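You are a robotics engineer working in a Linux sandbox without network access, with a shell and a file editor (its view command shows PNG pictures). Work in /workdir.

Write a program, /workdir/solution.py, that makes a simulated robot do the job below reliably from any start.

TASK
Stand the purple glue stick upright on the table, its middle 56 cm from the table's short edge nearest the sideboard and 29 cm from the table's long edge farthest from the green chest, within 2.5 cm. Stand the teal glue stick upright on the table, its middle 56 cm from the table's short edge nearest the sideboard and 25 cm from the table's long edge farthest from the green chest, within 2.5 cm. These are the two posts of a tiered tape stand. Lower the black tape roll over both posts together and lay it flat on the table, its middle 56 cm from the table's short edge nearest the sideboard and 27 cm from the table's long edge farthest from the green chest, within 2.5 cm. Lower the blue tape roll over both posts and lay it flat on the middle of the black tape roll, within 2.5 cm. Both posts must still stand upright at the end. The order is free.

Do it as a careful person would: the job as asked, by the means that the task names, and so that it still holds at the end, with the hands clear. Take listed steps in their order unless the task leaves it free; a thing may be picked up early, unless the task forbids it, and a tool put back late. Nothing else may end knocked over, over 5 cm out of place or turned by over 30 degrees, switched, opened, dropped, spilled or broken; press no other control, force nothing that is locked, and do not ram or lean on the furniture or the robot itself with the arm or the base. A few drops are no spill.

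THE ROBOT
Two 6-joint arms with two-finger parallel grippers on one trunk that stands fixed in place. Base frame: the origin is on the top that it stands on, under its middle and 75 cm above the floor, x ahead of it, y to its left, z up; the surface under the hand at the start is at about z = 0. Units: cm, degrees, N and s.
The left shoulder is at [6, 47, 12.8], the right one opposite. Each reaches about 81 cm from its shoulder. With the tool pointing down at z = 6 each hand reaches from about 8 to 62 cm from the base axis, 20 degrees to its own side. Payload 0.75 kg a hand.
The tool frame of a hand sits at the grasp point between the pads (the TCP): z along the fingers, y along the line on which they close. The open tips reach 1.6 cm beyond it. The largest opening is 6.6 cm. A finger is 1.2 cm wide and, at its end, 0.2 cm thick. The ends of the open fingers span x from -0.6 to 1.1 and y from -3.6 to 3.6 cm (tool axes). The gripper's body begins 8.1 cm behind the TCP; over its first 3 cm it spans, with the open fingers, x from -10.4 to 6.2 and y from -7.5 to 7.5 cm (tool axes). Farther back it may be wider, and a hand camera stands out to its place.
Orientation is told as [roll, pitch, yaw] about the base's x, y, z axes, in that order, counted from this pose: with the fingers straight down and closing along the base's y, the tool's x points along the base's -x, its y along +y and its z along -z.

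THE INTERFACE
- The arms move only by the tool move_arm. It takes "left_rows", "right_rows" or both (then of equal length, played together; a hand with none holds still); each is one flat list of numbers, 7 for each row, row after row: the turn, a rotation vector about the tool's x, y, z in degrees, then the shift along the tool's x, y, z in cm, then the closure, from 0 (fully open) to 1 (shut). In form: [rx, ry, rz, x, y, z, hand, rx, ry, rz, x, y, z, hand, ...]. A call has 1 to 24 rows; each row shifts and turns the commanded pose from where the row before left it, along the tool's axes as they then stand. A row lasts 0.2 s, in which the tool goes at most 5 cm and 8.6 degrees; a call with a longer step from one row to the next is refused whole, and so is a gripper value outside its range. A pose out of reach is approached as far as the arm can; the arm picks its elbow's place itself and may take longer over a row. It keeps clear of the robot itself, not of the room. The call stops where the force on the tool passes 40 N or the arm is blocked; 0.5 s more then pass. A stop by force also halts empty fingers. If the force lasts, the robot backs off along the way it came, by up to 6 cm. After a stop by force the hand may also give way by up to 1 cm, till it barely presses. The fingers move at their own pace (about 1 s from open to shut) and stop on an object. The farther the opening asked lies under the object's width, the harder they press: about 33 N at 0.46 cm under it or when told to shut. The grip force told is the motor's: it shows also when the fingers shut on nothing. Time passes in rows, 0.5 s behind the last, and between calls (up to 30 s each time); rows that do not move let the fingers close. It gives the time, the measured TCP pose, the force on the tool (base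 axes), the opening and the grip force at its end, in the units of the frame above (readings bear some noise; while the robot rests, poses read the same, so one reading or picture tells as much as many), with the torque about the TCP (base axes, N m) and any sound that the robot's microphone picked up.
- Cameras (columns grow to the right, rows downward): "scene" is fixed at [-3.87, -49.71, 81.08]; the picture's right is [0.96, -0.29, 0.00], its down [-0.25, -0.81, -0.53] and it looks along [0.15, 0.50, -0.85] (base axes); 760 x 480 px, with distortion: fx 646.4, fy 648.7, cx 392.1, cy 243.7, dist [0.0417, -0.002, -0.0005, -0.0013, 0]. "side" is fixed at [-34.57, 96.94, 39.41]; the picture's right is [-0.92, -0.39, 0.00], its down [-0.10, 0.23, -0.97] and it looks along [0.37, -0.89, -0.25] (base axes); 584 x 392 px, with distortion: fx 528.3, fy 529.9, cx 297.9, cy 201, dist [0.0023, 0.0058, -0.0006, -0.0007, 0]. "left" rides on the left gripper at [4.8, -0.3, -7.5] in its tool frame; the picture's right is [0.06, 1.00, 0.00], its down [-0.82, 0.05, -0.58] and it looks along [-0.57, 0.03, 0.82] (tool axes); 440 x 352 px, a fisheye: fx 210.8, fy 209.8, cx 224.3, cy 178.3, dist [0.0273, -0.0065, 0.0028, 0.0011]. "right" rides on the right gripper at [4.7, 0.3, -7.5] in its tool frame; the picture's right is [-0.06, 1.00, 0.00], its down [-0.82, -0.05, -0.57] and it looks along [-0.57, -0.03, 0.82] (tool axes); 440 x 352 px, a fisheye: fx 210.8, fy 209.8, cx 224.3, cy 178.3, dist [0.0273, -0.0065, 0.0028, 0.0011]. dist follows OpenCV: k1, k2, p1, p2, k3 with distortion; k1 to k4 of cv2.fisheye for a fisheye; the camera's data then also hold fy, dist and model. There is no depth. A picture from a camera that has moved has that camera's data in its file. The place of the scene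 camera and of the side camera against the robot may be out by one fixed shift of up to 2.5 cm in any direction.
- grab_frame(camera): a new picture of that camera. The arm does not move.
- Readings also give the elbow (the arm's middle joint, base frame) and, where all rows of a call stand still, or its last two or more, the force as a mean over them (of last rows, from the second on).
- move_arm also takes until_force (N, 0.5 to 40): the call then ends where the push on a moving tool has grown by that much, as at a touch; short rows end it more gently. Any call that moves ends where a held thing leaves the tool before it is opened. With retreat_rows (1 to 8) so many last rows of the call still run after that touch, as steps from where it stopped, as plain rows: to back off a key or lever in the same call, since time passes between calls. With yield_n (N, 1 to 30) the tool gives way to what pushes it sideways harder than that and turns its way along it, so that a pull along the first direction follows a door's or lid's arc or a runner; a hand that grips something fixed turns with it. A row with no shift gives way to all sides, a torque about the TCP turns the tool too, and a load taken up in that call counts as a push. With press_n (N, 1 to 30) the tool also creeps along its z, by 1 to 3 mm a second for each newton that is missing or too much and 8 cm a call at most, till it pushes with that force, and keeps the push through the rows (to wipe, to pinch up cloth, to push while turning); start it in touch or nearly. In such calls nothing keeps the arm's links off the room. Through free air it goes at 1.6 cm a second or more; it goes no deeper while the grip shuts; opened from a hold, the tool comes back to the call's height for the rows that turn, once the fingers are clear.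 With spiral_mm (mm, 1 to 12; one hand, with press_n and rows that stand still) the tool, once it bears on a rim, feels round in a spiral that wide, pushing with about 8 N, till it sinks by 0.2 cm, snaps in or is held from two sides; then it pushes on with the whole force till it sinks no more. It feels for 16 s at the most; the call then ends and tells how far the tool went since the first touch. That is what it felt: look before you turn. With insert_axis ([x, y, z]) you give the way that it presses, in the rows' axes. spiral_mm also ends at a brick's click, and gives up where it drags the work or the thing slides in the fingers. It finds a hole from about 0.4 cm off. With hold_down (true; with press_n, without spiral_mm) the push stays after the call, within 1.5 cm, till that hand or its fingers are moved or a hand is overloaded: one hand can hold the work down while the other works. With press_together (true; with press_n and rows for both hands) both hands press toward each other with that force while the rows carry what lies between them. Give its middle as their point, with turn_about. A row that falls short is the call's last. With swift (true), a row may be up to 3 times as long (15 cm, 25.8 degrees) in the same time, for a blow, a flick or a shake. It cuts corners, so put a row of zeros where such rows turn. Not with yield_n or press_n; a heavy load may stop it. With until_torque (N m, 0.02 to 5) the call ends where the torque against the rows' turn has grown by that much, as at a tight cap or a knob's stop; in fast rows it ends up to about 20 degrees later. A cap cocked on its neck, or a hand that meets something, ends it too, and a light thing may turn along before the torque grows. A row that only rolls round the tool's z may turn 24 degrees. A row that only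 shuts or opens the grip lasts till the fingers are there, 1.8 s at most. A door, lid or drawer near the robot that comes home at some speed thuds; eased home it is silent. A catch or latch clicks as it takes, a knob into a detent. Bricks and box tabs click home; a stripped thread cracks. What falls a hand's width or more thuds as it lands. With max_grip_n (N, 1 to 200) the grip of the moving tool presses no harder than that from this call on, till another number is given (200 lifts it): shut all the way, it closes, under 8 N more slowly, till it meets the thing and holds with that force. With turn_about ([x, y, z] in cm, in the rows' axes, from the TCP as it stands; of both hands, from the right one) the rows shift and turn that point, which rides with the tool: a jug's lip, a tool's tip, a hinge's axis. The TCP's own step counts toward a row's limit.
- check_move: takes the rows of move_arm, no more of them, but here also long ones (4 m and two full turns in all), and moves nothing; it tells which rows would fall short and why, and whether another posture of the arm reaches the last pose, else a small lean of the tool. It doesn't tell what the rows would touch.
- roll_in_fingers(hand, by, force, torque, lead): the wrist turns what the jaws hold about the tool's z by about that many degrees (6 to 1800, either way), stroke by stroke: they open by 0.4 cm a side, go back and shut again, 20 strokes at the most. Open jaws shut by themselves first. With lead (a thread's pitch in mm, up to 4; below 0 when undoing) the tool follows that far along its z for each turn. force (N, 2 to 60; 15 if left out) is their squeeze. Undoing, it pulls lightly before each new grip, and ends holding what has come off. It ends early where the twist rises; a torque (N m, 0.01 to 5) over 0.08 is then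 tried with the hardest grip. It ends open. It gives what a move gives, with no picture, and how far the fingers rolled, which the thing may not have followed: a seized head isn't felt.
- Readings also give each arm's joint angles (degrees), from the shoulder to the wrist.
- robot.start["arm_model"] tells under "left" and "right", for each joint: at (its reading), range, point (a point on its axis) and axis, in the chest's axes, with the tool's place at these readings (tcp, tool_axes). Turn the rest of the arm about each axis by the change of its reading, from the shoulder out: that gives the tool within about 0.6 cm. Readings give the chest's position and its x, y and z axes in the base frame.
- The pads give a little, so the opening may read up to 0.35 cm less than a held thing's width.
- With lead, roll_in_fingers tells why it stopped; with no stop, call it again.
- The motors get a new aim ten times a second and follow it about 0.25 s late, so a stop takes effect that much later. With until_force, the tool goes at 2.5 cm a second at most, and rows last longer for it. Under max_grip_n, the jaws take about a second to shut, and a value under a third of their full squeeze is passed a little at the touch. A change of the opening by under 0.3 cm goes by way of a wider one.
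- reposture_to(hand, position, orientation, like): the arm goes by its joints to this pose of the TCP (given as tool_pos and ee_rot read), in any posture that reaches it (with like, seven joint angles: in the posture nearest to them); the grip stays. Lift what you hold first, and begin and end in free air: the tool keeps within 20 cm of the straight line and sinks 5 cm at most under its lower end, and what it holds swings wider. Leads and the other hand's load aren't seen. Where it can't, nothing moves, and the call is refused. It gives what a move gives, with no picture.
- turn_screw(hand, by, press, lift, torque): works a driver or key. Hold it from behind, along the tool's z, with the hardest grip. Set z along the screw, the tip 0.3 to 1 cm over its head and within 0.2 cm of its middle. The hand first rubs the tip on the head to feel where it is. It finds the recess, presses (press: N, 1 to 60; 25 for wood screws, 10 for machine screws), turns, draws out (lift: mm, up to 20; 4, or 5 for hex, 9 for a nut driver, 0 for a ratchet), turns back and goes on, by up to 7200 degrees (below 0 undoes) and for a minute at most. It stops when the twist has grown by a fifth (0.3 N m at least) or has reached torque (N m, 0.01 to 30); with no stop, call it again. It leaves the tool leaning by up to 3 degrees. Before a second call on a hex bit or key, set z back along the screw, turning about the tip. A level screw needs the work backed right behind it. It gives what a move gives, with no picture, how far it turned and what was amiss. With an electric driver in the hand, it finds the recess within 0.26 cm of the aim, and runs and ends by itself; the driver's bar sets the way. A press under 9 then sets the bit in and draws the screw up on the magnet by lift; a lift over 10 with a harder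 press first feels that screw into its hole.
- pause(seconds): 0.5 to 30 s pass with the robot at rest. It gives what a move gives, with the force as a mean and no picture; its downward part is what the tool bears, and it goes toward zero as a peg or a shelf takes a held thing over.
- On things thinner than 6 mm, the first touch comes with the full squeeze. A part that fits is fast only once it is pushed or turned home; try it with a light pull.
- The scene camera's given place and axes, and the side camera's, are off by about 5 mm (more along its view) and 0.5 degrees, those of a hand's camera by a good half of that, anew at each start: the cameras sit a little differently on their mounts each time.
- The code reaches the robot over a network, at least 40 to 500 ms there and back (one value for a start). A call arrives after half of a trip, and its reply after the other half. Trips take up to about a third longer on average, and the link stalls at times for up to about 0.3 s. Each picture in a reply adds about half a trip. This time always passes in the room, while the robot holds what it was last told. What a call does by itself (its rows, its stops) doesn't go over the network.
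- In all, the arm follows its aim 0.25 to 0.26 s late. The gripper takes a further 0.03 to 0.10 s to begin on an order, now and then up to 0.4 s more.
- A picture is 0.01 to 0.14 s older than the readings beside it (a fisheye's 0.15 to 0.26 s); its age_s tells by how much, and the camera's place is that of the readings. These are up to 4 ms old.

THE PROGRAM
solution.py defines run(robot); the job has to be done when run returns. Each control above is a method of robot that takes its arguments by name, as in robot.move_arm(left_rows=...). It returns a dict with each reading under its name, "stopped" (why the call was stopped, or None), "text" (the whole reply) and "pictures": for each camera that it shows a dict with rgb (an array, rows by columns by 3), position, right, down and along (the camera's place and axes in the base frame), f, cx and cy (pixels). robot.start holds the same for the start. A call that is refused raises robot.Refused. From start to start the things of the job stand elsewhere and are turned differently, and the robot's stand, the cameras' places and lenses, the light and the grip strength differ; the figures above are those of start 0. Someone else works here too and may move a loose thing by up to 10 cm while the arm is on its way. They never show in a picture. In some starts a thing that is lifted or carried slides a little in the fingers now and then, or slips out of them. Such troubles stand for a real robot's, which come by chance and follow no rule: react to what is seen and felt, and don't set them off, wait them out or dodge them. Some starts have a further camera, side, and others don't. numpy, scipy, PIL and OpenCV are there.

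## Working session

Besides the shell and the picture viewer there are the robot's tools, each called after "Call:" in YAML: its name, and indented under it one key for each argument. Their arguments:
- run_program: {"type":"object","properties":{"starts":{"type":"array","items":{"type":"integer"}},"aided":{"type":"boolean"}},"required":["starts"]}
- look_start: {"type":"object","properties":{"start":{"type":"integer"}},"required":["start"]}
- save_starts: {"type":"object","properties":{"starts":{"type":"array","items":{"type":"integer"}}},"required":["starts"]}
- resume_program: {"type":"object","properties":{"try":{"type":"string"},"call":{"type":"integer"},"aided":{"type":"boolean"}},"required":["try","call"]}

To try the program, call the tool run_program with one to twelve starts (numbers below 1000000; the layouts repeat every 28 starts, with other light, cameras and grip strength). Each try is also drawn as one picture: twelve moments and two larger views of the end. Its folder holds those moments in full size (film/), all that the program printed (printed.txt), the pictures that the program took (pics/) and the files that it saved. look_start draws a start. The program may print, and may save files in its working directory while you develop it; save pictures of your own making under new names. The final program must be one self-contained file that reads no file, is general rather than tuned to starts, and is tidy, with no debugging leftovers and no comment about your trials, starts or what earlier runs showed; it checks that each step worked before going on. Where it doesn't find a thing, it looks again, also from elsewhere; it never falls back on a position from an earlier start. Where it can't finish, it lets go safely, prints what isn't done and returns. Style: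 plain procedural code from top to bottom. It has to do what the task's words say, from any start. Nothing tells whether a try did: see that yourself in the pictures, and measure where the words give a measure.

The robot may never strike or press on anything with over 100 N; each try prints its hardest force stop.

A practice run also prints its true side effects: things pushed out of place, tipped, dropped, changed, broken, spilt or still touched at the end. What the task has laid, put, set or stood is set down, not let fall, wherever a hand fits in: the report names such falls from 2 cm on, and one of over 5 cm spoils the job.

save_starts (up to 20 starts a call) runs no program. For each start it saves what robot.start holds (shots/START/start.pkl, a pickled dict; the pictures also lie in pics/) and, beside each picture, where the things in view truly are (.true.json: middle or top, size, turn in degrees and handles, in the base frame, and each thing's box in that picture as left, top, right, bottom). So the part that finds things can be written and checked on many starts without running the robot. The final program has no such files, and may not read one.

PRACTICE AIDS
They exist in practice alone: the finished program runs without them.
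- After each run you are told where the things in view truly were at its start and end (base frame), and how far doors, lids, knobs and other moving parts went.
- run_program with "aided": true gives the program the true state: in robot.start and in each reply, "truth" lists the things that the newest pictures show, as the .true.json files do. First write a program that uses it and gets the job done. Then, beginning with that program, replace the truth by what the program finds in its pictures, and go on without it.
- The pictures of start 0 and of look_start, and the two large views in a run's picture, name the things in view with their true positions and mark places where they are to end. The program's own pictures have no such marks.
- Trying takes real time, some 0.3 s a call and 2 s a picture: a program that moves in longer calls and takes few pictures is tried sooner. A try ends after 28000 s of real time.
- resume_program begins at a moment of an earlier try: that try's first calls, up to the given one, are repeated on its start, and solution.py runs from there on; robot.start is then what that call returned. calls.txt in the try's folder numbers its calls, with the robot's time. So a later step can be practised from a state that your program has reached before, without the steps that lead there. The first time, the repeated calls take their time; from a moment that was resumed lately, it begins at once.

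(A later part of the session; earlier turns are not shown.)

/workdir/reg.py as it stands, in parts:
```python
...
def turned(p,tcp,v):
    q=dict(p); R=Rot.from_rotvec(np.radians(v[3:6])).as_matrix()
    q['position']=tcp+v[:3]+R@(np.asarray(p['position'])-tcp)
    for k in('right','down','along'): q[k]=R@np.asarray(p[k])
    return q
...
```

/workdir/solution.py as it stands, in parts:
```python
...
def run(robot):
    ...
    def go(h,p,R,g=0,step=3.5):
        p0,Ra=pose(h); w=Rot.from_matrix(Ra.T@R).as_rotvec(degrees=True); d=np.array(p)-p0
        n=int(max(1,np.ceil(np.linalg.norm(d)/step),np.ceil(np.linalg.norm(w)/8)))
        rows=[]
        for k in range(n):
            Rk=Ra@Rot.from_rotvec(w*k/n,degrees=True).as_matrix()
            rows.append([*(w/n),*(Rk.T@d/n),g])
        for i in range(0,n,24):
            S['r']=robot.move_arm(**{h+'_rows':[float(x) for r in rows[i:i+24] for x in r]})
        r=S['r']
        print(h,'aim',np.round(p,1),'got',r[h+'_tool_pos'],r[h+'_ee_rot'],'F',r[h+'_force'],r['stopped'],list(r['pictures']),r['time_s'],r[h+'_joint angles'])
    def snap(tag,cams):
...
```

View /workdir/tmp/a.png

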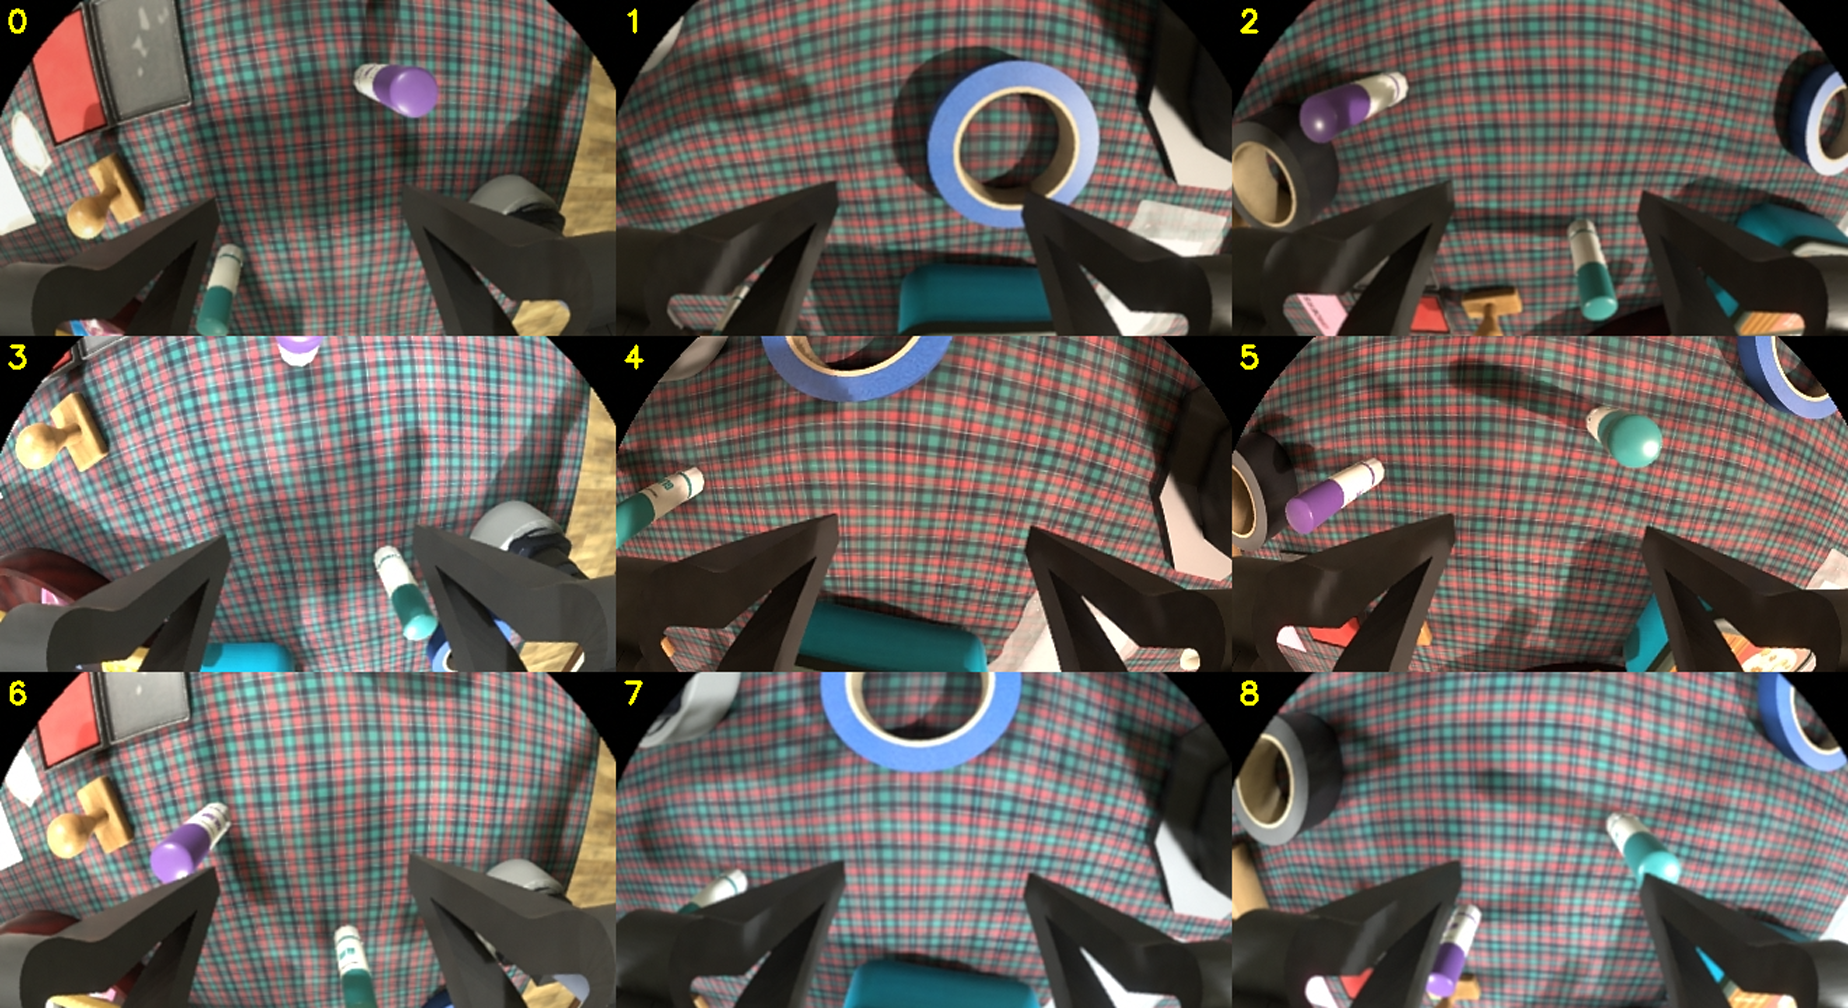

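```bash
cd /workdir; mkdir -p src; cat > src/a_base.py <<'E'
"""Build a tiered tape stand: two glue sticks as posts, two tape rolls lowered over them.

The scene camera's picture of the tablecloth serves as a map. Every hand picture is matched
to it, which gives the hand's true pose; the things are then measured in those pictures.
Units are cm and degrees. A pose is a 4 x 4 matrix in the base frame.
"""
import cv2
import numpy as np
from scipy.optimize import least_squares
from scipy.spatial.transform import Rotation

HANDS = ("right", "left")
SIDE = {"right": -1, "left": 1}
UP = np.array([0.0, 0.0, 1.0])
FULL_OPENING = 6.6

# The map of the table plane.
CELL = 0.15
MAP_X, MAP_Y = np.arange(-22, 64, CELL), np.arange(-82, 56, CELL)
GRID = np.stack(np.meshgrid(MAP_X, MAP_Y, [0.0], indexing="ij"), -1)[:, :, 0]

state = {}


class Trouble(Exception):
    """A step did not work."""


# ---------------------------------------------------------------- geometry

def unit(v):
    v = np.asarray(v, float)
    return v / np.maximum(np.linalg.norm(v, axis=-1, keepdims=True), 1e-9)


def rotation(vector):
    return cv2.Rodrigues(np.radians(np.asarray(vector, float)))[0]


def turn_of(matrix):
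    return Rotation.from_matrix(matrix[:3, :3]).as_rotvec(degrees=True)


def frame(position, axes=np.eye(3)):
    pose = np.eye(4)
    pose[:3, :3], pose[:3, 3] = axes, position
    return pose


def tool_pose(position, yaw=0.0, pitch=0.0, roll=0.0):
    axes = Rotation.from_euler("xyz", [roll, pitch, yaw], degrees=True).as_matrix()
    return frame(position, axes @ np.diag([-1.0, 1.0, -1.0]))


def nudged(pose, change):
    """The pose shifted by change[:3] and turned on the spot by change[3:], in base axes."""
    return frame(pose[:3, 3] + change[:3], rotation(change[3:]) @ pose[:3, :3])


def shifted(pose, shift):
    return frame(pose[:3, 3] + shift, pose[:3, :3])


def change_between(old, new):
    return np.r_[new[:3, 3] - old[:3, 3], turn_of(new[:3, :3] @ old[:3, :3].T)]


def apply(pose, points):
    return np.asarray(points) @ pose[:3, :3].T + pose[:3, 3]


def heading(angle):
    return np.array([np.cos(np.radians(angle)), np.sin(np.radians(angle)), 0.0])


def gap(a, b):
    """Distance in the table's plane."""
    return np.linalg.norm(np.asarray(a)[..., :2] - np.asarray(b)[..., :2], axis=-1)


# ---------------------------------------------------------------- the arms

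def read_arm(start, hand):
    """The arm's chain of turning joints, and as yet no knowledge of its errors."""
    model = start["arm_model"][hand]
    chest = frame(start["chest position"], np.array(start["chest axes"]).T)
    used = [i for i, axis in enumerate(model["axis"]) if np.any(axis)]
    tool_axes = Rotation.from_matrix(np.array(model["tool_axes"]).T).as_matrix()
    return {"used": used,
            "at": np.array(model["at"])[used],
            "range": np.array(model["range"])[used],
            "points": apply(chest, np.array(model["point"])[used]),
            "axes": unit(np.array(model["axis"])[used] @ chest[:3, :3].T),
            "tool": chest @ frame(model["tcp"], tool_axes),
            "offsets": np.zeros(len(used)),
            "mount": np.zeros(6),
            "drift": np.zeros(6),
            "closure": 0.0}


def chain(hand, joints):
    """The tool's pose at these joint angles, and the joints' points and axes."""
    arm = state[hand]
    motion, points, axes = np.eye(4), [], []
    for point, axis, angle in zip(arm["points"], arm["axes"], joints - arm["at"]):
        points.append(apply(motion, point))
        axes.append(motion[:3, :3] @ axis)
        turn = rotation(axis * angle)
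        motion = motion @ frame(point - turn @ point, turn)
    return motion @ arm["tool"], np.array(points), np.array(axes)


def read_joints(hand):
    return np.array(state["reply"][hand + "_joint angles"])[state[hand]["used"]]


def read_pose(hand):
    roll, pitch, yaw = state["reply"][hand + "_ee_rot"]
    return tool_pose(state["reply"][hand + "_tool_pos"], yaw, pitch, roll)


def read_opening(hand):
    return state["reply"][hand + "_grip_width"]


def modelled_pose(hand, joints, reading, offsets):
    """Where the tool is if the joints read wrong by these offsets."""
    return chain(hand, joints + offsets)[0] @ np.linalg.inv(chain(hand, joints)[0]) @ reading


def true_pose(hand):
    arm = state[hand]
    pose = modelled_pose(hand, read_joints(hand), read_pose(hand), arm["offsets"])
    return nudged(pose, arm["drift"])


def solve_joints(hand, pose):
    """Joint readings that bring the tool to this pose, elbow up; None if out of reach."""
    arm = state[hand]
    away = pose[:3, 3] - 20 * pose[:3, 2] - arm["points"][0]
    waist = -SIDE[hand] * np.degrees(np.arctan2(away[1], away[0]))
    joints = np.array([waist, 0.0, 90.0, 0.0, 90.0, 0.0])
    start, _, axes = chain(hand, joints)
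    joints[5] = change_between(start, pose)[3:] @ axes[5]
    for _ in range(40):
        reached, points, axes = chain(hand, joints)
        error = change_between(reached, pose)
        if np.abs(error).max() < 0.01:
            joints -= arm["offsets"]
            joints[5] = (joints[5] + 180) % 360 - 180
            inside = (joints > arm["range"][:, 0] + 3) & (joints < arm["range"][:, 1] - 3)
            return joints if inside.all() else None
        jacobian = np.r_[np.radians(np.cross(axes, reached[:3, 3] - points)).T, axes.T]
        step = np.linalg.solve(jacobian.T @ jacobian + 1e-5 * np.eye(6), jacobian.T @ error)
        joints += step * min(1.0, 20 / np.abs(step).max())
    return None


def send_path(hand, path, **options):
    """Play a list of poses as rows; the first stands for the pose that is commanded now."""
    rows = []
    for old, new in zip(path, path[1:]):
        step = np.linalg.inv(old) @ new
        rows.append([*turn_of(step), *step[:3, 3], state[hand]["closure"]])
    for first in range(0, len(rows), 24):
        flat = [float(value) for row in rows[first:first + 24] for value in row]
        state["reply"] = state["robot"].move_arm(**{hand + "_rows": flat}, **options)
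        if state["reply"]["stopped"]:
            return False
    return True


def move(hand, pose, pace=3.0, **options):
    """One straight move toward a true pose, pace cm a row. False if it was stopped."""
    aim = solve_joints(hand, nudged(pose, -state[hand]["drift"]))
    if aim is None:
        raise Trouble(f"the {hand} hand can't reach {np.round(pose[:3, 3], 1)}")
    joints, now = read_joints(hand), read_pose(hand)
    change = change_between(chain(hand, joints)[0], chain(hand, aim)[0])
    count = int(max(1, np.ceil(np.linalg.norm(change[:3]) / pace),
                    np.ceil(np.abs(aim - joints).max() / (2.0 * min(pace, 3.0) + 1))))
    path = [now]
    for share in np.arange(1, count + 1) / count:
        turn = change_between(chain(hand, joints)[0], chain(hand, joints + share * (aim - joints))[0])
        path.append(nudged(now, np.r_[share * change[:3], turn[3:]]))
    fine = [now]
    for pose_k in path[1:]:
        step = change_between(fine[-1], pose_k)
        parts = int(np.ceil(np.linalg.norm(step[3:]) / 8.0 + 1e-6))
        fine += [nudged(fine[-1], step * k / parts) for k in range(1, parts + 1)]
    return send_path(hand, fine, **options)


def go(hand, pose, pace=3.0, within=None):
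    """Move there; with within, correct until the tool is that near."""
    for _ in range(5):
        if not move(hand, pose, pace):
            raise Trouble(f"the {hand} arm was stopped: {state['reply']['stopped']}")
        error = change_between(true_pose(hand), pose)
        if within is None or (np.linalg.norm(error[:3]) < within and np.linalg.norm(error[3:]) < 1):
            return


def set_opening(hand, width):
    state[hand]["closure"] = float(np.clip(1 - width / FULL_OPENING, 0, 1))
    send_path(hand, [np.eye(4)] * 2)


def park(hand):
    go(hand, tool_pose([33, 47 * SIDE[hand], 28]))


E
cat > src/b_cam.py <<'E'
# ---------------------------------------------------------------- pictures

def grab(camera):
    shot = dict(state["robot"].grab_frame(camera=camera)["pictures"][camera])
    axes = Rotation.from_matrix(np.array([shot["right"], shot["down"], shot["along"]]).T)
    shot.update(camera=camera, told=frame(shot["position"], axes.as_matrix()))
    if camera in HANDS:
        shot.update(joints=read_joints(camera), reading=read_pose(camera),
                    opening=read_opening(camera), drift=state[camera]["drift"])
    shot["pose"] = camera_pose(shot)
    shot["clear"] = clear_pixels(shot)
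    return shot


def hand_pose(shot):
    pose = modelled_pose(shot["camera"], shot["joints"], shot["reading"], state[shot["camera"]]["offsets"])
    return nudged(pose, shot["drift"])


def camera_pose(shot):
    if shot["camera"] not in HANDS:
        return nudged(shot["told"], state["scene error"])
    on_tool = nudged(np.linalg.inv(shot["reading"]) @ shot["told"], state[shot["camera"]]["mount"])
    return hand_pose(shot) @ on_tool


def project(shot, points, pose=None):
    """Pixels of points in the base frame; far outside the picture if they are not in front."""
    pose = shot["pose"] if pose is None else pose
    x, y, z = np.moveaxis((np.asarray(points, float) - pose[:3, 3]) @ pose[:3, :3], -1, 0)
    k = np.r_[shot.get("dist", []), np.zeros(5)]
    if shot.get("model") == "fisheye":
        radius = np.hypot(x, y) + 1e-9
        angle = np.arctan2(radius, z)
        r2 = angle * angle
        scale = angle * (1 + r2 * (k[0] + r2 * (k[1] + r2 * (k[2] + r2 * k[3])))) / radius
        u, v, hidden = x * scale, y * scale, angle > 1.45
    else:
        x, y = x / np.maximum(z, 1.0), y / np.maximum(z, 1.0)
        r2 = x * x + y * y
        scale = 1 + r2 * (k[0] + r2 * (k[1] + r2 * k[4]))
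        u = x * scale + 2 * k[2] * x * y + k[3] * (r2 + 2 * x * x)
        v = y * scale + 2 * k[3] * x * y + k[2] * (r2 + 2 * y * y)
        hidden = (z < 1) | (r2 > 1.5)
    pixels = np.stack([u * shot["f"] + shot["cx"], v * shot.get("fy", shot["f"]) + shot["cy"]], -1)
    return np.where(hidden[..., None], -1e4, pixels)


def sample(image, pixels):
    """The image's values at these pixels, 0 outside."""
    flat = np.asarray(pixels, np.float32).reshape(-1, 2)
    padded = np.pad(flat, ((0, -len(flat) % 256), (0, 0))).reshape(-1, 256, 2)
    values = cv2.remap(np.asarray(image, np.float32), padded, None, cv2.INTER_LINEAR)
    return values.reshape(-1, *image.shape[2:])[:len(flat)].reshape(*pixels.shape[:-1], *image.shape[2:])


def blur(image, sigma):
    return cv2.GaussianBlur(np.asarray(image, np.float32), (0, 0), sigma)


def paint_hull(mask, shot, points, value, pose=None):
    """Fill the outline that a convex body has in the picture."""
    pixels = project(shot, points, pose)
    pixels = pixels[pixels[:, 0] > -1e3]
    if len(pixels) > 2:
        cv2.fillConvexPoly(mask, cv2.convexHull(np.rint(pixels).astype(np.int32)), value)


# A finger in sections: z, least and greatest x, inner and outer face from the plane of its tip.
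FINGER = [(1.7, -0.7, 0.9, -0.05, 0.3), (-3.4, -1.8, 2.1, 0.1, 2.7), (-6.0, -2.8, 2.4, 0.2, 2.9),
          (-8.0, -3.0, 2.4, 0.3, 2.9)]


def finger_points(opening, side, sections=FINGER):
    return np.array([[x, side * (opening / 2 + y), z]
                     for z, x0, x1, y0, y1 in sections for x in (x0, x1) for y in (y0, y1)])


def clear_pixels(shot):
    """1 where the picture shows the room, 0 on the fingers and outside the lens."""
    mask = np.ones(shot["rgb"].shape[:2], np.uint8)
    if shot["camera"] in HANDS:
        rows, columns = np.indices(mask.shape)
        mask[np.hypot(columns - shot["cx"], rows - shot["cy"]) > 1.1 * shot["f"]] = 0
        on_tool = np.linalg.inv(hand_pose(shot)) @ shot["pose"]
        for side in (-1, 1):
            for k in range(len(FINGER) - 1):
                paint_hull(mask, shot, finger_points(shot["opening"], side, FINGER[k:k + 2]), 0, on_tool)
    return cv2.erode(mask, np.ones((5, 5), np.uint8)).astype(np.float32)


# ---------------------------------------------------------------- the cloth as a map

def window_round(centre, reach):
    i, j = (centre[0] - MAP_X[0]) / CELL, (centre[1] - MAP_Y[0]) / CELL
    n = reach / CELL
    return np.s_[int(max(0, i - n)):int(max(0, i + n)), int(max(0, j - n)):int(max(0, j + n))]


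def top_view(shot, window):
    """The picture laid onto the table's plane, and where it is valid."""
    pixels = project(shot, GRID[window])
    return sample(shot["rgb"], pixels), (sample(shot["clear"], pixels) > 0.99).astype(np.float32)


def pattern(colours, valid):
    """The cloth's stripes in colour and brightness, freed from light and shadow."""
    total = colours.sum(2) + 15
    stripes = np.dstack([colours @ [1, -0.5, -0.5] / total, np.log(total) / 4])
    valid, weight = valid[..., None], blur(valid, 8)[..., None] + 1e-3
    stripes = blur((stripes - blur(stripes * valid, 8) / weight) * valid, 0.7)
    return (stripes / np.sqrt(blur(stripes ** 2, 12) / weight + 0.008 ** 2)).astype(np.float32)


def make_map(scene):
    colours, valid = top_view(scene, np.s_[:, :])
    state["map"] = pattern(colours, valid)


def match_patches(shot, search, half=16):
    """Pairs of table points: where a patch of this picture seems to lie, where the map has it."""
    window = window_round(shot["pose"][:3, 3], min(36, 1.5 * shot["pose"][2, 3]))
    colours, valid = top_view(shot, window)
    stripes, cloth, span = pattern(colours, valid), state["map"], half + search
    pairs = []
    for i in range(half, valid.shape[0] - half, half):
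        for j in range(half, valid.shape[1] - half, half):
            patch = np.s_[i - half:i + half + 1, j - half:j + half + 1]
            a, b = i + window[0].start, j + window[1].start
            if valid[patch].mean() < 0.85 or not (span <= a < len(MAP_X) - span and span <= b < len(MAP_Y) - span):
                continue
            likeness = cv2.matchTemplate(cloth[a - span:a + span + 1, b - span:b + span + 1],
                                         stripes[patch], cv2.TM_CCOEFF_NORMED)
            m, n = np.unravel_index(likeness.argmax(), likeness.shape)
            if 0 < m < 2 * search and 0 < n < 2 * search and 0.45 < likeness[m, n]:
                peak = [m + peak_offset(likeness[m - 1:m + 2, n]), n + peak_offset(likeness[m, n - 1:n + 2])]
                pairs.append([*GRID[a, b], *(GRID[a, b, :2] + (np.array(peak) - search) * CELL), 0,
                              likeness[m, n] ** 2])
    pairs = np.array(pairs).reshape(-1, 7)
    return pairs[:, :3], pairs[:, 3:6], pairs[:, 6]


def peak_offset(three):
    return 0.5 * (three[0] - three[2]) / min(three[0] - 2 * three[1] + three[2], -1e-9)


def rays_to(pose, points):
    return (points - pose[:3, 3]) @ pose[:3, :3]


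def on_table(pose, rays):
    rays = rays @ pose[:3, :3].T
    return pose[:2, 3] - rays[:, :2] * (pose[2, 3] / rays[:, 2:])


def register(shot, search, slack):
    """Correct a hand picture's pose by the map; slack is how far off it may be, in cm and degrees.

    Gives the agreeing patches as rays of this camera and points of the map, or None.
    """
    seen, mapped, weights = match_patches(shot, search)
    if len(seen) >= 10 and search > 8:
        agreeing = cv2.findHomography(seen[:, :2], mapped[:, :2], cv2.RANSAC, 0.3,
                                      maxIters=20000, confidence=0.9999)[1].ravel() > 0
        seen, mapped, weights = seen[agreeing], mapped[agreeing], weights[agreeing]
    if len(seen) < 10:
        return None
    rays, tool = rays_to(shot["pose"], seen), hand_pose(shot)
    on_tool = np.linalg.inv(tool) @ shot["pose"]

    def misses(change):
        return on_table(nudged(tool, change) @ on_tool, rays) - mapped[:, :2]

    def residuals(change):
        return np.r_[(misses(change) * weights[:, None] / 0.06).ravel(), change / np.repeat(slack, 3)]

    change = least_squares(residuals, np.zeros(6), loss="soft_l1").x
    change = least_squares(residuals, change, loss="cauchy").x
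    agreeing = np.linalg.norm(misses(change), axis=1) < 0.2
    if agreeing.sum() < max(10, 0.4 * len(seen)):
        return None
    shot["drift"] = change_between(nudged(tool, -shot["drift"]), nudged(tool, change))
    shot["pose"] = camera_pose(shot)
    return rays[agreeing], mapped[agreeing], weights[agreeing]


def adjust(scene, shots, matches):
    """Fit the scene camera's error and the arms' joint offsets and camera mounts to the matches."""
    scene_rays = [rays_to(scene["pose"], mapped) for _, mapped, _ in matches]
    spread = np.r_[[1.5] * 3, [0.5] * 3, np.tile([1, 1, 1, 3, 3, 3] + [0.3] * 6, 2),
                   np.tile([0.06] * 3 + [0.12] * 3, len(shots))]

    def residuals(values):
        state["scene error"] = values[:6]
        for k, hand in enumerate(HANDS):
            state[hand]["offsets"], state[hand]["mount"] = values[6 + 12 * k:18 + 12 * k].reshape(2, 6)
        scene["pose"] = camera_pose(scene)
        parts = [values / spread]
        for shot, drift, (rays, _, weights), theirs in zip(shots, values[30:].reshape(-1, 6), matches, scene_rays):
            shot["drift"] = drift
            shot["pose"] = camera_pose(shot)
            miss = on_table(shot["pose"], rays) - on_table(scene["pose"], theirs)
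            parts.append((miss * weights[:, None] / 0.1).ravel())
        return np.concatenate(parts)

    start = np.concatenate([state["scene error"], *(state[h][k] for h in HANDS for k in ("offsets", "mount")),
                            np.zeros(6 * len(shots))])
    residuals(least_squares(residuals, start, x_scale=spread, max_nfev=12, ftol=1e-4).x)


E
cat > shim.py <<'E'


# ======== dev shim
import pickle as _pk, time as _tm, traceback as _tb
_LOG=[]; _NOTES=[]
def note(*a):
    _NOTES.append(f"[{len(_LOG)} t={state.get('reply',{}).get('time_s')}] "+' '.join(np.array2string(np.asarray(x),precision=2,suppress_small=True,max_line_width=200) if isinstance(x,(np.ndarray,np.floating,float)) else str(x) for x in a))
class _Rec:
    def __init__(s,r): s._r=r; s.start=r.start; s.Refused=r.Refused
    def __getattr__(s,n):
        f=getattr(s._r,n)
        def g(**k):
            o=f(**k); _LOG.append((n,k,o))
            if o.get('stopped'): note('STOPPED',o['stopped'],'|',o['text'][:300].replace('\n','; '))
            if 'sound' in o.get('text','') or 'heard' in o.get('text',''): note('SOUND',[l for l in o['text'].split('\n') if 'sound' in l or 'heard' in l])
            return o
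        return g
_run=run
def run(robot):
    try: _run(_Rec(robot))
    except BaseException:
        note(_tb.format_exc()); print(_tb.format_exc()[-400:])
    finally:
        _pk.dump({'start':robot.start,'calls':_LOG,'keep':state.get('keep')},open('log.pkl','wb')); open('notes.txt','w').write('\n'.join(_NOTES)+'\n')
E
cat > build.py <<'E'
import sys,glob,re
parts=sorted(glob.glob('src/[a-y]_*.py'))+[sys.argv[1] if len(sys.argv)>1 and sys.argv[1]!='final' else 'src/z_main.py']
s=''.join(open(p).read() for p in parts)
if 'final' in sys.argv:
    s=''.join(l for l in s.splitlines(True) if not re.match(r'\s*note\(',l))
else: s+=open('shim.py').read()
open('solution.py','w').write(s)
E
cat > exp1.py <<'E'
VIEWS={"right":[(22,-28,22,0),(22,-10,22,0),(21,0,18,0),(20,-14,19,-70),(10,-20,20,90),(42,-50,22,0)],
       "left":[(20,26,22,0),(10,22,20,-90),(20,8,20,0),(20,8,18,70)]}
def run(robot):
    state.update(robot=robot,reply=robot.start); state["scene error"]=np.zeros(6)
    for h in HANDS: state[h]=read_arm(robot.start,h)
    for h in HANDS: park(h)
    K=[grab('scene'),grab('side')]
    for h in HANDS:
        for x,y,z,yaw in VIEWS[h]:
            go(h,tool_pose([x,y,z],yaw)); K.append(grab(h))
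            note(h,read_pose(h)[:3,3],chain(h,read_joints(h))[0][:3,3],state['reply'][h+'_ee_rot'])
        park(h)
    state['keep']=K
E
python3 build.py exp1.py
```

```text
(no output)
```

Call:
run_program:
  starts: [1,9,14,16,32,3]

```text
start 1: the program ran to its end; ended at 43 s after 26 calls; force stops 0; side effects: none; picture: runs/006_start1/film.png
truly, at the start (base frame, cm): glue stick middle [30.0, -13.9, 4.9], turned 42.0 degrees; work table top [32.6, 14.2, 0.0], turned 90.0 degrees; glue stick middle [21.0, 3.9, 4.9], turned -122.0 degrees; duct tape middle [13.0, -17.2, 2.4], turned -59.0 degrees; masking tape middle [11.4, 10.8, 1.3], turned -84.0 degrees; wooden stick middle [48.8, 2.1, 7.0], turned 158.0 degrees; tub lid middle [32.0, 21.8, 7.4], turned 83.0 degrees; fruit bread pack middle [46.9, 2.7, 3.0], turned -135.0 degrees; cake pack middle [46.1, 14.7, 3.1], turned 150.0 degrees; ink pad middle [35.0, -24.0, 0.8], turned 90.0 degrees; ice cream tub middle [32.0, 21.8, 3.8], turned 83.0 degrees; rubber stamp middle [37.0, -13.0, 3.9], turned 100.0 degrees; index card middle [41.0, -38.0, 0.1], turned 178.0 degrees; wooden bowl middle [54.0, 9.8, 3.1], turned 90.0 degrees; wafer pack middle [54.8, 8.0, 2.0], turned 155.0 degrees; drink sachet middle [55.9, 18.6, 4.8], turned 89.0 degrees
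truly, at the end (base frame, cm): glue stick middle [30.0, -13.9, 4.9], turned 42.0 degrees; work table top [32.6, 14.2, 0.0], turned 90.0 degrees; glue stick middle [21.0, 3.9, 4.9], turned -122.0 degrees; duct tape middle [13.0, -17.2, 2.4], turned -59.0 degrees; masking tape middle [11.4, 10.8, 1.3], turned -84.0 degrees; packing box middle [26.0, -49.0, 2.5], turned 92.0 degrees; clear plastic bag middle [31.7, 41.4, 0.8], its own corners [[38.5, 31.3, 0.0], [40.5, 50.2, 0.0], [19.9, 50.8, 0.2], [18.2, 34.5, 0.2]], 100% lying open; plain paper slip middle [32.8, 41.6, 0.1], its own corners [[39.0, 34.8, 0.1], [41.1, 45.6, 0.1], [26.6, 48.4, 0.1], [24.5, 37.6, 0.1]], 100% lying open; plain paper slip middle [31.7, 41.8, 0.1], its own corners [[38.2, 35.3, 0.1], [39.8, 46.2, 0.1], [25.1, 48.3, 0.1], [23.6, 37.4, 0.1]], 100% lying open; plain paper slip middle [30.6, 42.0, 0.0], its own corners [[37.5, 35.9, 0.0], [38.4, 46.8, 0.1], [23.7, 48.1, 0.0], [22.7, 37.2, 0.0]], 100% lying open; index card middle [41.0, -38.0, 0.1], turned 178.0 degrees; water dish middle [23.5, 60.0, 1.6], turned 90.0 degrees; tub lid middle [32.0, 21.8, 7.4], turned 83.0 degrees; pressed-flat bag blank middle [50.4, 41.1, 1.2], its own corners [[60.0, 39.8, 1.7], [47.6, 50.3, 1.0], [40.9, 42.5, 0.5], [53.3, 31.9, 1.1]], 100% lying open; pressed-flat bag blank middle [52.6, 40.8, 1.5], its own corners [[61.8, 37.9, 1.9], [51.3, 50.4, 1.5], [43.5, 43.8, 0.9], [53.9, 31.3, 1.4]], 100% lying open; top blank of the fanned pile middle [54.8, 42.6, 1.9], its own corners [[62.2, 37.6, 2.1], [53.7, 49.8, 1.9], [54.2, 51.8, 2.0], [63.4, 38.4, 2.2]], 52% lying open

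start 9: the program ran to its end; ended at 41 s after 26 calls; force stops 0; side effects: none; picture: runs/006_start9/film.png
truly, at the start (base frame, cm): glue stick middle [31.7, -14.7, 4.9], turned 59.0 degrees; work table top [32.6, 9.2, 0.0], turned 90.0 degrees; glue stick middle [24.0, -9.2, 4.9], turned -59.0 degrees; duct tape middle [6.1, -27.4, 2.4], turned 64.0 degrees; masking tape middle [7.4, 14.0, 1.3], turned 114.0 degrees; index card middle [41.0, -43.0, 0.1], turned 178.0 degrees; ink pad middle [35.0, -29.0, 0.8], turned 90.0 degrees; clear plastic bag middle [31.7, 36.4, 0.8], its own corners [[38.5, 26.2, 0.0], [40.5, 45.2, 0.0], [20.0, 45.7, 0.2], [18.3, 29.5, 0.2]], 100% lying open; top bag of the finished pile middle [49.8, 59.2, 2.1], its own corners [[56.4, 52.5, 1.8], [53.2, 68.5, 2.2], [43.1, 66.4, 2.2], [46.3, 50.5, 1.7]], 100% lying open; plain paper slip middle [32.8, 36.6, 0.1], its own corners [[39.0, 29.8, 0.1], [41.1, 40.6, 0.1], [26.6, 43.4, 0.1], [24.5, 32.6, 0.1]], 100% lying open; second bag of the finished pile middle [49.9, 59.8, 2.0], its own corners [[56.6, 53.2, 1.7], [53.3, 69.1, 2.1], [43.2, 67.0, 2.1], [46.5, 51.1, 1.6]], 100% lying open; plain paper slip middle [31.7, 36.8, 0.1], its own corners [[38.3, 30.3, 0.1], [39.8, 41.2, 0.1], [25.1, 43.3, 0.1], [23.6, 32.4, 0.1]], 100% lying open; pressed-flat bag blank middle [50.5, 36.1, 1.2], its own corners [[60.0, 34.7, 1.7], [47.6, 45.3, 1.0], [40.9, 37.4, 0.5], [53.3, 26.9, 1.1]], 100% lying open; plain paper slip middle [30.6, 37.0, 0.0], its own corners [[37.5, 30.9, 0.0], [38.4, 41.8, 0.1], [23.7, 43.1, 0.0], [22.7, 32.2, 0.0]], 100% lying open; pressed-flat bag blank middle [52.6, 35.8, 1.5], its own corners [[61.8, 32.9, 1.9], [51.3, 45.4, 1.5], [43.5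, 38.8, 0.9], [53.9, 26.3, 1.4]], 100% lying open; top blank of the fanned pile middle [54.8, 37.6, 1.9], its own corners [[62.3, 32.5, 2.1], [53.8, 44.8, 1.9], [54.2, 46.8, 2.0], [63.4, 33.3, 2.2]], 52% lying open
truly, at the end (base frame, cm): glue stick middle [31.7, -14.7, 4.9], turned 59.0 degrees; work table top [32.6, 9.2, 0.0], turned 90.0 degrees; glue stick middle [24.0, -9.2, 4.9], turned -59.0 degrees; duct tape middle [6.1, -27.4, 2.4], turned 64.0 degrees; masking tape middle [7.4, 14.0, 1.3], turned 114.0 degrees; packing box middle [26.0, -54.0, 2.5], turned 92.0 degrees; index card middle [41.0, -43.0, 0.1], turned 178.0 degrees; clear plastic bag middle [31.7, 36.4, 0.8], its own corners [[38.5, 26.2, 0.0], [40.5, 45.2, 0.0], [20.0, 45.7, 0.2], [18.3, 29.5, 0.2]], 100% lying open; water dish middle [23.5, 55.0, 1.6], turned 90.0 degrees; plain paper slip middle [31.7, 36.8, 0.1], its own corners [[38.3, 30.3, 0.1], [39.8, 41.2, 0.1], [25.1, 43.3, 0.1], [23.6, 32.4, 0.1]], 100% lying open; plain paper slip middle [30.6, 37.0, 0.0], its own corners [[37.5, 30.9, 0.0], [38.4, 41.8, 0.1], [23.7, 43.1, 0.0], [22.7, 32.2, 0.0]], 100% lying open; plain paper slip middle [32.8, 36.6, 0.1], its own corners [[39.0, 29.8, 0.1], [41.1, 40.6, 0.1], [26.6, 43.4, 0.1], [24.5, 32.6, 0.1]], 100% lying open; ink pad middle [35.0, -29.0, 0.8], turned 90.0 degrees; top bag of the finished pile middle [49.8, 59.2, 2.1], its own corners [[56.4, 52.5, 1.8], [53.2, 68.5, 2.2], [43.1, 66.4, 2.2], [46.3, 50.5, 1.7]], 100% lying open; stapler arm middle [38.0, 70.1, 4.1], turned to -0.0 degrees (shut 0.0, open 9.0); pressed-flat bag blank middle [50.5, 36.1, 1.2], its own corners [[60.0, 34.7, 1.7], [47.6, 45.3, 1.0], [40.9, 37.4, 0.5], [53.3, 26.9, 1.1]], 100% lying open
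truly, parts that move: stapler arm turns from 0 (shut) to 9 (open) degrees: -0 at the start, -0 to -0 on the way, -0 at the end

start 14: the program ran to its end; ended at 39 s after 26 calls; force stops 0; side effects: none; picture: runs/006_start14/film.png
truly, at the start (base frame, cm): glue stick middle [18.7, -18.9, 4.9], turned 118.0 degrees; work table top [32.6, 9.2, 0.0], turned 90.0 degrees; glue stick middle [13.4, -0.4, 4.9], turned -110.0 degrees; duct tape middle [19.5, -34.3, 2.4], turned 79.0 degrees; masking tape middle [2.3, 14.0, 1.3], turned -110.0 degrees; clear plastic bag middle [31.7, 36.4, 0.8], its own corners [[38.5, 26.2, 0.0], [40.5, 45.2, 0.0], [20.0, 45.7, 0.2], [18.3, 29.5, 0.2]], 100% lying open; plain paper slip middle [32.8, 36.6, 0.1], its own corners [[39.0, 29.8, 0.1], [41.1, 40.6, 0.1], [26.6, 43.4, 0.1], [24.5, 32.6, 0.1]], 100% lying open; plain paper slip middle [31.7, 36.8, 0.1], its own corners [[38.3, 30.3, 0.1], [39.8, 41.2, 0.1], [25.1, 43.3, 0.1], [23.6, 32.4, 0.1]], 100% lying open; top bag of the finished pile middle [49.8, 59.2, 2.1], its own corners [[56.4, 52.5, 1.8], [53.2, 68.5, 2.2], [43.1, 66.4, 2.2], [46.3, 50.5, 1.7]], 100% lying open; plain paper slip middle [30.6, 37.0, 0.0], its own corners [[37.5, 30.9, 0.0], [38.4, 41.8, 0.1], [23.7, 43.1, 0.0], [22.7, 32.2, 0.0]], 100% lying open; pressed-flat bag blank middle [50.5, 36.1, 1.2], its own corners [[60.0, 34.7, 1.7], [47.6, 45.3, 1.0], [40.9, 37.4, 0.5], [53.3, 26.9, 1.1]], 100% lying open; second bag of the finished pile middle [49.9, 59.8, 2.0], its own corners [[56.6, 53.2, 1.7], [53.3, 69.1, 2.1], [43.2, 67.0, 2.1], [46.5, 51.1, 1.6]], 100% lying open; pressed-flat bag blank middle [52.6, 35.8, 1.5], its own corners [[61.8, 32.9, 1.9], [51.3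, 45.4, 1.5], [43.5, 38.8, 0.9], [53.9, 26.3, 1.4]], 100% lying open; top blank of the fanned pile middle [54.8, 37.6, 1.9], its own corners [[62.3, 32.5, 2.1], [53.8, 44.8, 1.9], [54.2, 46.8, 2.0], [63.4, 33.3, 2.2]], 52% lying open; water dish middle [23.5, 55.0, 1.6], turned 90.0 degrees; pressed-flat bag blank middle [55.2, 37.3, 1.8], its own corners [[64.3, 33.9, 2.0], [54.5, 46.9, 1.8], [46.2, 40.7, 1.3], [56.0, 27.7, 1.6]], 100% lying open
truly, at the end (base frame, cm): glue stick middle [18.7, -18.9, 4.9], turned 118.0 degrees; work table top [32.6, 9.2, 0.0], turned 90.0 degrees; glue stick middle [13.4, -0.4, 4.9], turned -110.0 degrees; duct tape middle [19.5, -34.3, 2.4], turned 79.0 degrees; masking tape middle [2.3, 14.0, 1.3], turned -110.0 degrees; packing box middle [26.0, -54.0, 2.5], turned 92.0 degrees; water dish middle [23.5, 55.0, 1.6], turned 90.0 degrees; clear plastic bag middle [31.7, 36.4, 0.8], its own corners [[38.5, 26.2, 0.0], [40.5, 45.2, 0.0], [20.0, 45.7, 0.2], [18.3, 29.5, 0.2]], 100% lying open; index card middle [41.0, -43.0, 0.1], turned 178.0 degrees; plain paper slip middle [31.7, 36.8, 0.1], its own corners [[38.3, 30.3, 0.1], [39.8, 41.2, 0.1], [25.1, 43.3, 0.1], [23.6, 32.4, 0.1]], 100% lying open; plain paper slip middle [30.6, 37.0, 0.0], its own corners [[37.5, 30.9, 0.0], [38.4, 41.8, 0.1], [23.7, 43.1, 0.0], [22.7, 32.2, 0.0]], 100% lying open; plain paper slip middle [32.8, 36.6, 0.1], its own corners [[39.0, 29.8, 0.1], [41.1, 40.6, 0.1], [26.6, 43.4, 0.1], [24.5, 32.6, 0.1]], 100% lying open; top bag of the finished pile middle [49.8, 59.2, 2.1], its own corners [[56.4, 52.5, 1.8], [53.2, 68.5, 2.2], [43.1, 66.4, 2.2], [46.3, 50.5, 1.7]], 100% lying open; ink pad middle [35.0, -29.0, 0.8], turned 90.0 degrees; stapler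 arm middle [38.0, 70.1, 4.1], turned to -0.0 degrees (shut 0.0, open 9.0); second bag of the finished pile middle [49.9, 59.8, 2.0], its own corners [[56.6, 53.2, 1.7], [53.3, 69.1, 2.1], [43.2, 67.0, 2.1], [46.5, 51.1, 1.6]], 100% lying open
truly, parts that move: stapler arm turns from 0 (shut) to 9 (open) degrees: -0 at the start, -0 to -0 on the way, -0 at the end

start 16: the program ran to its end; ended at 46 s after 26 calls; force stops 0; side effects: none; picture: runs/006_start16/film.png
truly, at the start (base frame, cm): glue stick middle [15.7, -10.8, 4.9], turned -125.0 degrees; work table top [32.6, 19.2, 0.0], turned 90.0 degrees; glue stick middle [20.6, 15.3, 4.9], turned 62.0 degrees; duct tape middle [5.3, -18.7, 2.4], turned 100.0 degrees; masking tape middle [4.5, 18.4, 1.3], turned -158.0 degrees; ink pad middle [35.0, -19.0, 0.8], turned 90.0 degrees; rubber stamp middle [37.0, -8.0, 3.9], turned 100.0 degrees; tub lid middle [32.0, 26.8, 7.4], turned 83.0 degrees; index card middle [41.0, -33.0, 0.1], turned 178.0 degrees; ice cream tub middle [32.0, 26.8, 3.8], turned 83.0 degrees; wooden stick middle [48.8, 7.1, 7.0], turned 158.0 degrees; cake pack middle [46.1, 19.7, 3.1], turned 150.0 degrees; fruit bread pack middle [46.9, 7.7, 3.0], turned -135.0 degrees; packing box middle [26.0, -44.0, 2.5], turned 92.0 degrees; open bag blank middle [63.1, -13.9, 0.1], its own corners [[74.0, -21.9, 0.9], [70.8, -4.7, 0.9], [51.8, -6.4, 0.0], [52.3, -22.7, 0.0]], 100% lying open; wooden bowl middle [54.0, 14.8, 3.1], turned 90.0 degrees
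truly, at the end (base frame, cm): glue stick middle [15.7, -10.8, 4.9], turned -125.0 degrees; work table top [32.6, 19.2, 0.0], turned 90.0 degrees; glue stick middle [20.6, 15.3, 4.9], turned 62.0 degrees; duct tape middle [5.3, -18.7, 2.4], turned 100.0 degrees; masking tape middle [4.5, 18.4, 1.3], turned -158.0 degrees; clear plastic bag middle [31.7, 46.4, 0.8], its own corners [[38.5, 36.2, 0.0], [40.5, 55.2, 0.0], [20.0, 55.7, 0.2], [18.3, 39.5, 0.2]], 100% lying open; plain paper slip middle [32.8, 46.6, 0.1], its own corners [[39.0, 39.8, 0.1], [41.1, 50.6, 0.1], [26.6, 53.4, 0.1], [24.5, 42.6, 0.1]], 100% lying open; plain paper slip middle [31.7, 46.8, 0.1], its own corners [[38.3, 40.3, 0.1], [39.8, 51.2, 0.1], [25.1, 53.3, 0.1], [23.6, 42.4, 0.1]], 100% lying open; plain paper slip middle [30.6, 47.0, 0.0], its own corners [[37.5, 40.9, 0.0], [38.4, 51.8, 0.1], [23.7, 53.1, 0.0], [22.7, 42.2, 0.0]], 100% lying open; packing box middle [26.0, -44.0, 2.5], turned 92.0 degrees; tub lid middle [32.0, 26.8, 7.4], turned 83.0 degrees; pressed-flat bag blank middle [50.5, 46.1, 1.2], its own corners [[60.0, 44.7, 1.7], [47.6, 55.3, 1.0], [40.9, 47.4, 0.5], [53.3, 36.9, 1.1]], 100% lying open; index card middle [41.0, -33.0, 0.1], turned 178.0 degrees; ice cream tub middle [32.0, 26.8, 3.8], turned 83.0 degrees; pressed-flat bag blank middle [52.6, 45.8, 1.5], its own corners [[61.8, 42.9, 1.9], [51.3, 55.4, 1.5], [43.5, 48.8, 0.9], [53.9, 36.3, 1.4]], 100% lying open; water dish middle [23.5, 65.0, 1.6], turned 90.0 degrees

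start 32: the program ran to its end; ended at 45 s after 26 calls; force stops 0; side effects: none; picture: runs/006_start32/film.png
truly, at the start (base frame, cm): glue stick middle [22.1, -19.4, 4.9], turned 132.0 degrees; work table top [32.6, 9.2, 0.0], turned 90.0 degrees; glue stick middle [29.4, -11.4, 4.9], turned -164.0 degrees; duct tape middle [4.1, -29.0, 2.4], turned 59.0 degrees; masking tape middle [6.2, 17.5, 1.3], turned -83.0 degrees; clear plastic bag middle [31.7, 36.4, 0.8], its own corners [[38.5, 26.3, 0.0], [40.5, 45.2, 0.0], [19.9, 45.8, 0.2], [18.2, 29.5, 0.2]], 100% lying open; plain paper slip middle [32.8, 36.6, 0.1], its own corners [[39.0, 29.8, 0.1], [41.1, 40.6, 0.1], [26.6, 43.4, 0.1], [24.5, 32.6, 0.1]], 100% lying open; plain paper slip middle [31.7, 36.8, 0.1], its own corners [[38.2, 30.3, 0.1], [39.8, 41.2, 0.1], [25.1, 43.3, 0.1], [23.6, 32.4, 0.1]], 100% lying open; top bag of the finished pile middle [49.8, 59.2, 2.1], its own corners [[56.4, 52.5, 1.8], [53.2, 68.5, 2.2], [43.1, 66.5, 2.2], [46.3, 50.5, 1.7]], 100% lying open; plain paper slip middle [30.6, 37.0, 0.0], its own corners [[37.5, 30.9, 0.0], [38.4, 41.8, 0.1], [23.7, 43.1, 0.0], [22.7, 32.2, 0.0]], 100% lying open; pressed-flat bag blank middle [50.4, 36.1, 1.2], its own corners [[60.0, 34.8, 1.7], [47.6, 45.3, 1.0], [40.9, 37.5, 0.5], [53.3, 26.9, 1.1]], 100% lying open; second bag of the finished pile middle [49.9, 59.8, 2.0], its own corners [[56.6, 53.2, 1.7], [53.3, 69.1, 2.1], [43.2, 67.0, 2.1], [46.5, 51.1, 1.6]], 100% lying open; pressed-flat bag blank middle [52.6, 35.8, 1.5], its own corners [[61.8, 32.9, 1.9], [51.3, 45.4, 1.5], [43.5, 38.8, 0.9], [53.9, 26.3, 1.4]], 100% lying open; top blank of the fanned pile middle [54.8, 37.6, 1.9], its own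 corners [[62.2, 32.6, 2.1], [53.7, 44.8, 1.9], [54.2, 46.8, 2.0], [63.4, 33.4, 2.2]], 52% lying open; pressed-flat bag blank middle [55.2, 37.3, 1.8], its own corners [[64.2, 33.9, 2.0], [54.4, 46.9, 1.8], [46.2, 40.7, 1.3], [56.0, 27.7, 1.6]], 100% lying open; water dish middle [23.5, 55.0, 1.6], turned 90.0 degrees
truly, at the end (base frame, cm): glue stick middle [22.1, -19.4, 4.9], turned 132.0 degrees; glue stick middle [29.4, -11.4, 4.9], turned -164.0 degrees; duct tape middle [4.1, -29.0, 2.4], turned 59.0 degrees; masking tape middle [6.2, 17.5, 1.3], turned -83.0 degrees; packing box middle [26.0, -54.0, 2.5], turned 92.0 degrees; clear plastic bag middle [31.7, 36.4, 0.8], its own corners [[38.5, 26.3, 0.0], [40.5, 45.2, 0.0], [19.9, 45.8, 0.2], [18.2, 29.5, 0.2]], 100% lying open; water dish middle [23.5, 55.0, 1.6], turned 90.0 degrees; index card middle [41.0, -43.0, 0.1], turned 178.0 degrees; plain paper slip middle [31.7, 36.8, 0.1], its own corners [[38.2, 30.3, 0.1], [39.8, 41.2, 0.1], [25.1, 43.3, 0.1], [23.6, 32.4, 0.1]], 100% lying open; plain paper slip middle [30.6, 37.0, 0.0], its own corners [[37.5, 30.9, 0.0], [38.4, 41.8, 0.1], [23.7, 43.1, 0.0], [22.7, 32.2, 0.0]], 100% lying open; plain paper slip middle [32.8, 36.6, 0.1], its own corners [[39.0, 29.8, 0.1], [41.1, 40.6, 0.1], [26.6, 43.4, 0.1], [24.5, 32.6, 0.1]], 100% lying open; ink pad middle [35.0, -29.0, 0.8], turned 90.0 degrees; top bag of the finished pile middle [49.8, 59.2, 2.1], its own corners [[56.4, 52.5, 1.8], [53.2, 68.5, 2.2], [43.1, 66.5, 2.2], [46.3, 50.5, 1.7]], 100% lying open; stapler arm middle [38.0, 70.2, 4.1], turned to -0.0 degrees (shut 0.0, open 9.0); second bag of the finished pile middle [49.9, 59.8, 2.0], its own corners [[56.6, 53.2, 1.7], [53.3, 69.1,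 2.1], [43.2, 67.0, 2.1], [46.5, 51.1, 1.6]], 100% lying open; pressed-flat bag blank middle [50.4, 36.1, 1.2], its own corners [[60.0, 34.8, 1.7], [47.6, 45.3, 1.0], [40.9, 37.5, 0.5], [53.3, 26.9, 1.1]], 100% lying open
truly, parts that move: stapler arm turns from 0 (shut) to 9 (open) degrees: -0 at the start, -0 to -0 on the way, -0 at the end

start 3: the program ran to its end; ended at 43 s after 26 calls; force stops 0; side effects: none; picture: runs/006_start3/film.png
truly, at the start (base frame, cm): glue stick middle [10.5, -18.0, 4.9], turned 146.0 degrees; work table top [32.6, 14.2, 0.0], turned 90.0 degrees; glue stick middle [28.5, 0.2, 4.9], turned -171.0 degrees; duct tape middle [15.4, -29.9, 2.4], turned 42.0 degrees; masking tape middle [14.8, 10.7, 1.3], turned 96.0 degrees; rubber stamp middle [37.0, -13.0, 3.9], turned 100.0 degrees; packing box middle [26.0, -49.0, 2.5], turned 92.0 degrees; wooden stick middle [48.8, 2.1, 7.0], turned 158.0 degrees; index card middle [41.0, -38.0, 0.1], turned 178.0 degrees; fruit bread pack middle [46.9, 2.7, 3.0], turned -135.0 degrees; tub lid middle [32.0, 21.8, 7.4], turned 83.0 degrees; ice cream tub middle [32.0, 21.8, 3.8], turned 83.0 degrees; cake pack middle [46.1, 14.7, 3.1], turned 150.0 degrees; ink pad middle [35.0, -24.0, 0.8], turned 90.0 degrees; wooden bowl middle [54.0, 9.8, 3.1], turned 90.0 degrees; wafer pack middle [54.8, 8.0, 2.0], turned 155.0 degrees
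truly, at the end (base frame, cm): glue stick middle [10.5, -18.0, 4.9], turned 146.0 degrees; work table top [32.6, 14.2, 0.0], turned 90.0 degrees; glue stick middle [28.5, 0.2, 4.9], turned -171.0 degrees; duct tape middle [15.4, -29.9, 2.4], turned 42.0 degrees; masking tape middle [14.8, 10.7, 1.3], turned 96.0 degrees; packing box middle [26.0, -49.0, 2.5], turned 92.0 degrees; clear plastic bag middle [31.7, 41.4, 0.8], its own corners [[38.5, 31.2, 0.0], [40.5, 50.2, 0.0], [20.0, 50.7, 0.2], [18.3, 34.5, 0.2]], 100% lying open; plain paper slip middle [32.8, 41.6, 0.1], its own corners [[39.0, 34.8, 0.1], [41.1, 45.6, 0.1], [26.6, 48.4, 0.1], [24.5, 37.6, 0.1]], 100% lying open; plain paper slip middle [31.7, 41.8, 0.1], its own corners [[38.3, 35.3, 0.1], [39.8, 46.2, 0.1], [25.1, 48.3, 0.1], [23.6, 37.4, 0.1]], 100% lying open; plain paper slip middle [30.6, 42.0, 0.0], its own corners [[37.5, 35.9, 0.0], [38.4, 46.8, 0.1], [23.7, 48.1, 0.0], [22.7, 37.2, 0.0]], 100% lying open; index card middle [41.0, -38.0, 0.1], turned 178.0 degrees; water dish middle [23.5, 60.0, 1.6], turned 90.0 degrees; tub lid middle [32.0, 21.8, 7.4], turned 83.0 degrees; pressed-flat bag blank middle [50.5, 41.1, 1.2], its own corners [[60.0, 39.7, 1.7], [47.6, 50.3, 1.0], [40.9, 42.4, 0.5], [53.3, 31.9, 1.1]], 100% lying open; pressed-flat bag blank middle [52.6, 40.8, 1.5], its own corners [[61.8, 37.9, 1.9], [51.3, 50.4, 1.5], [43.5, 43.8, 0.9], [53.9, 31.3, 1.4]], 100% lying open; top blank of the fanned pile middle [54.8, 42.6, 1.9], its own corners [[62.3, 37.5, 2.1], [53.8, 49.8, 1.9], [54.2, 51.8, 2.0], [63.4, 38.3, 2.2]], 52% lying open
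```

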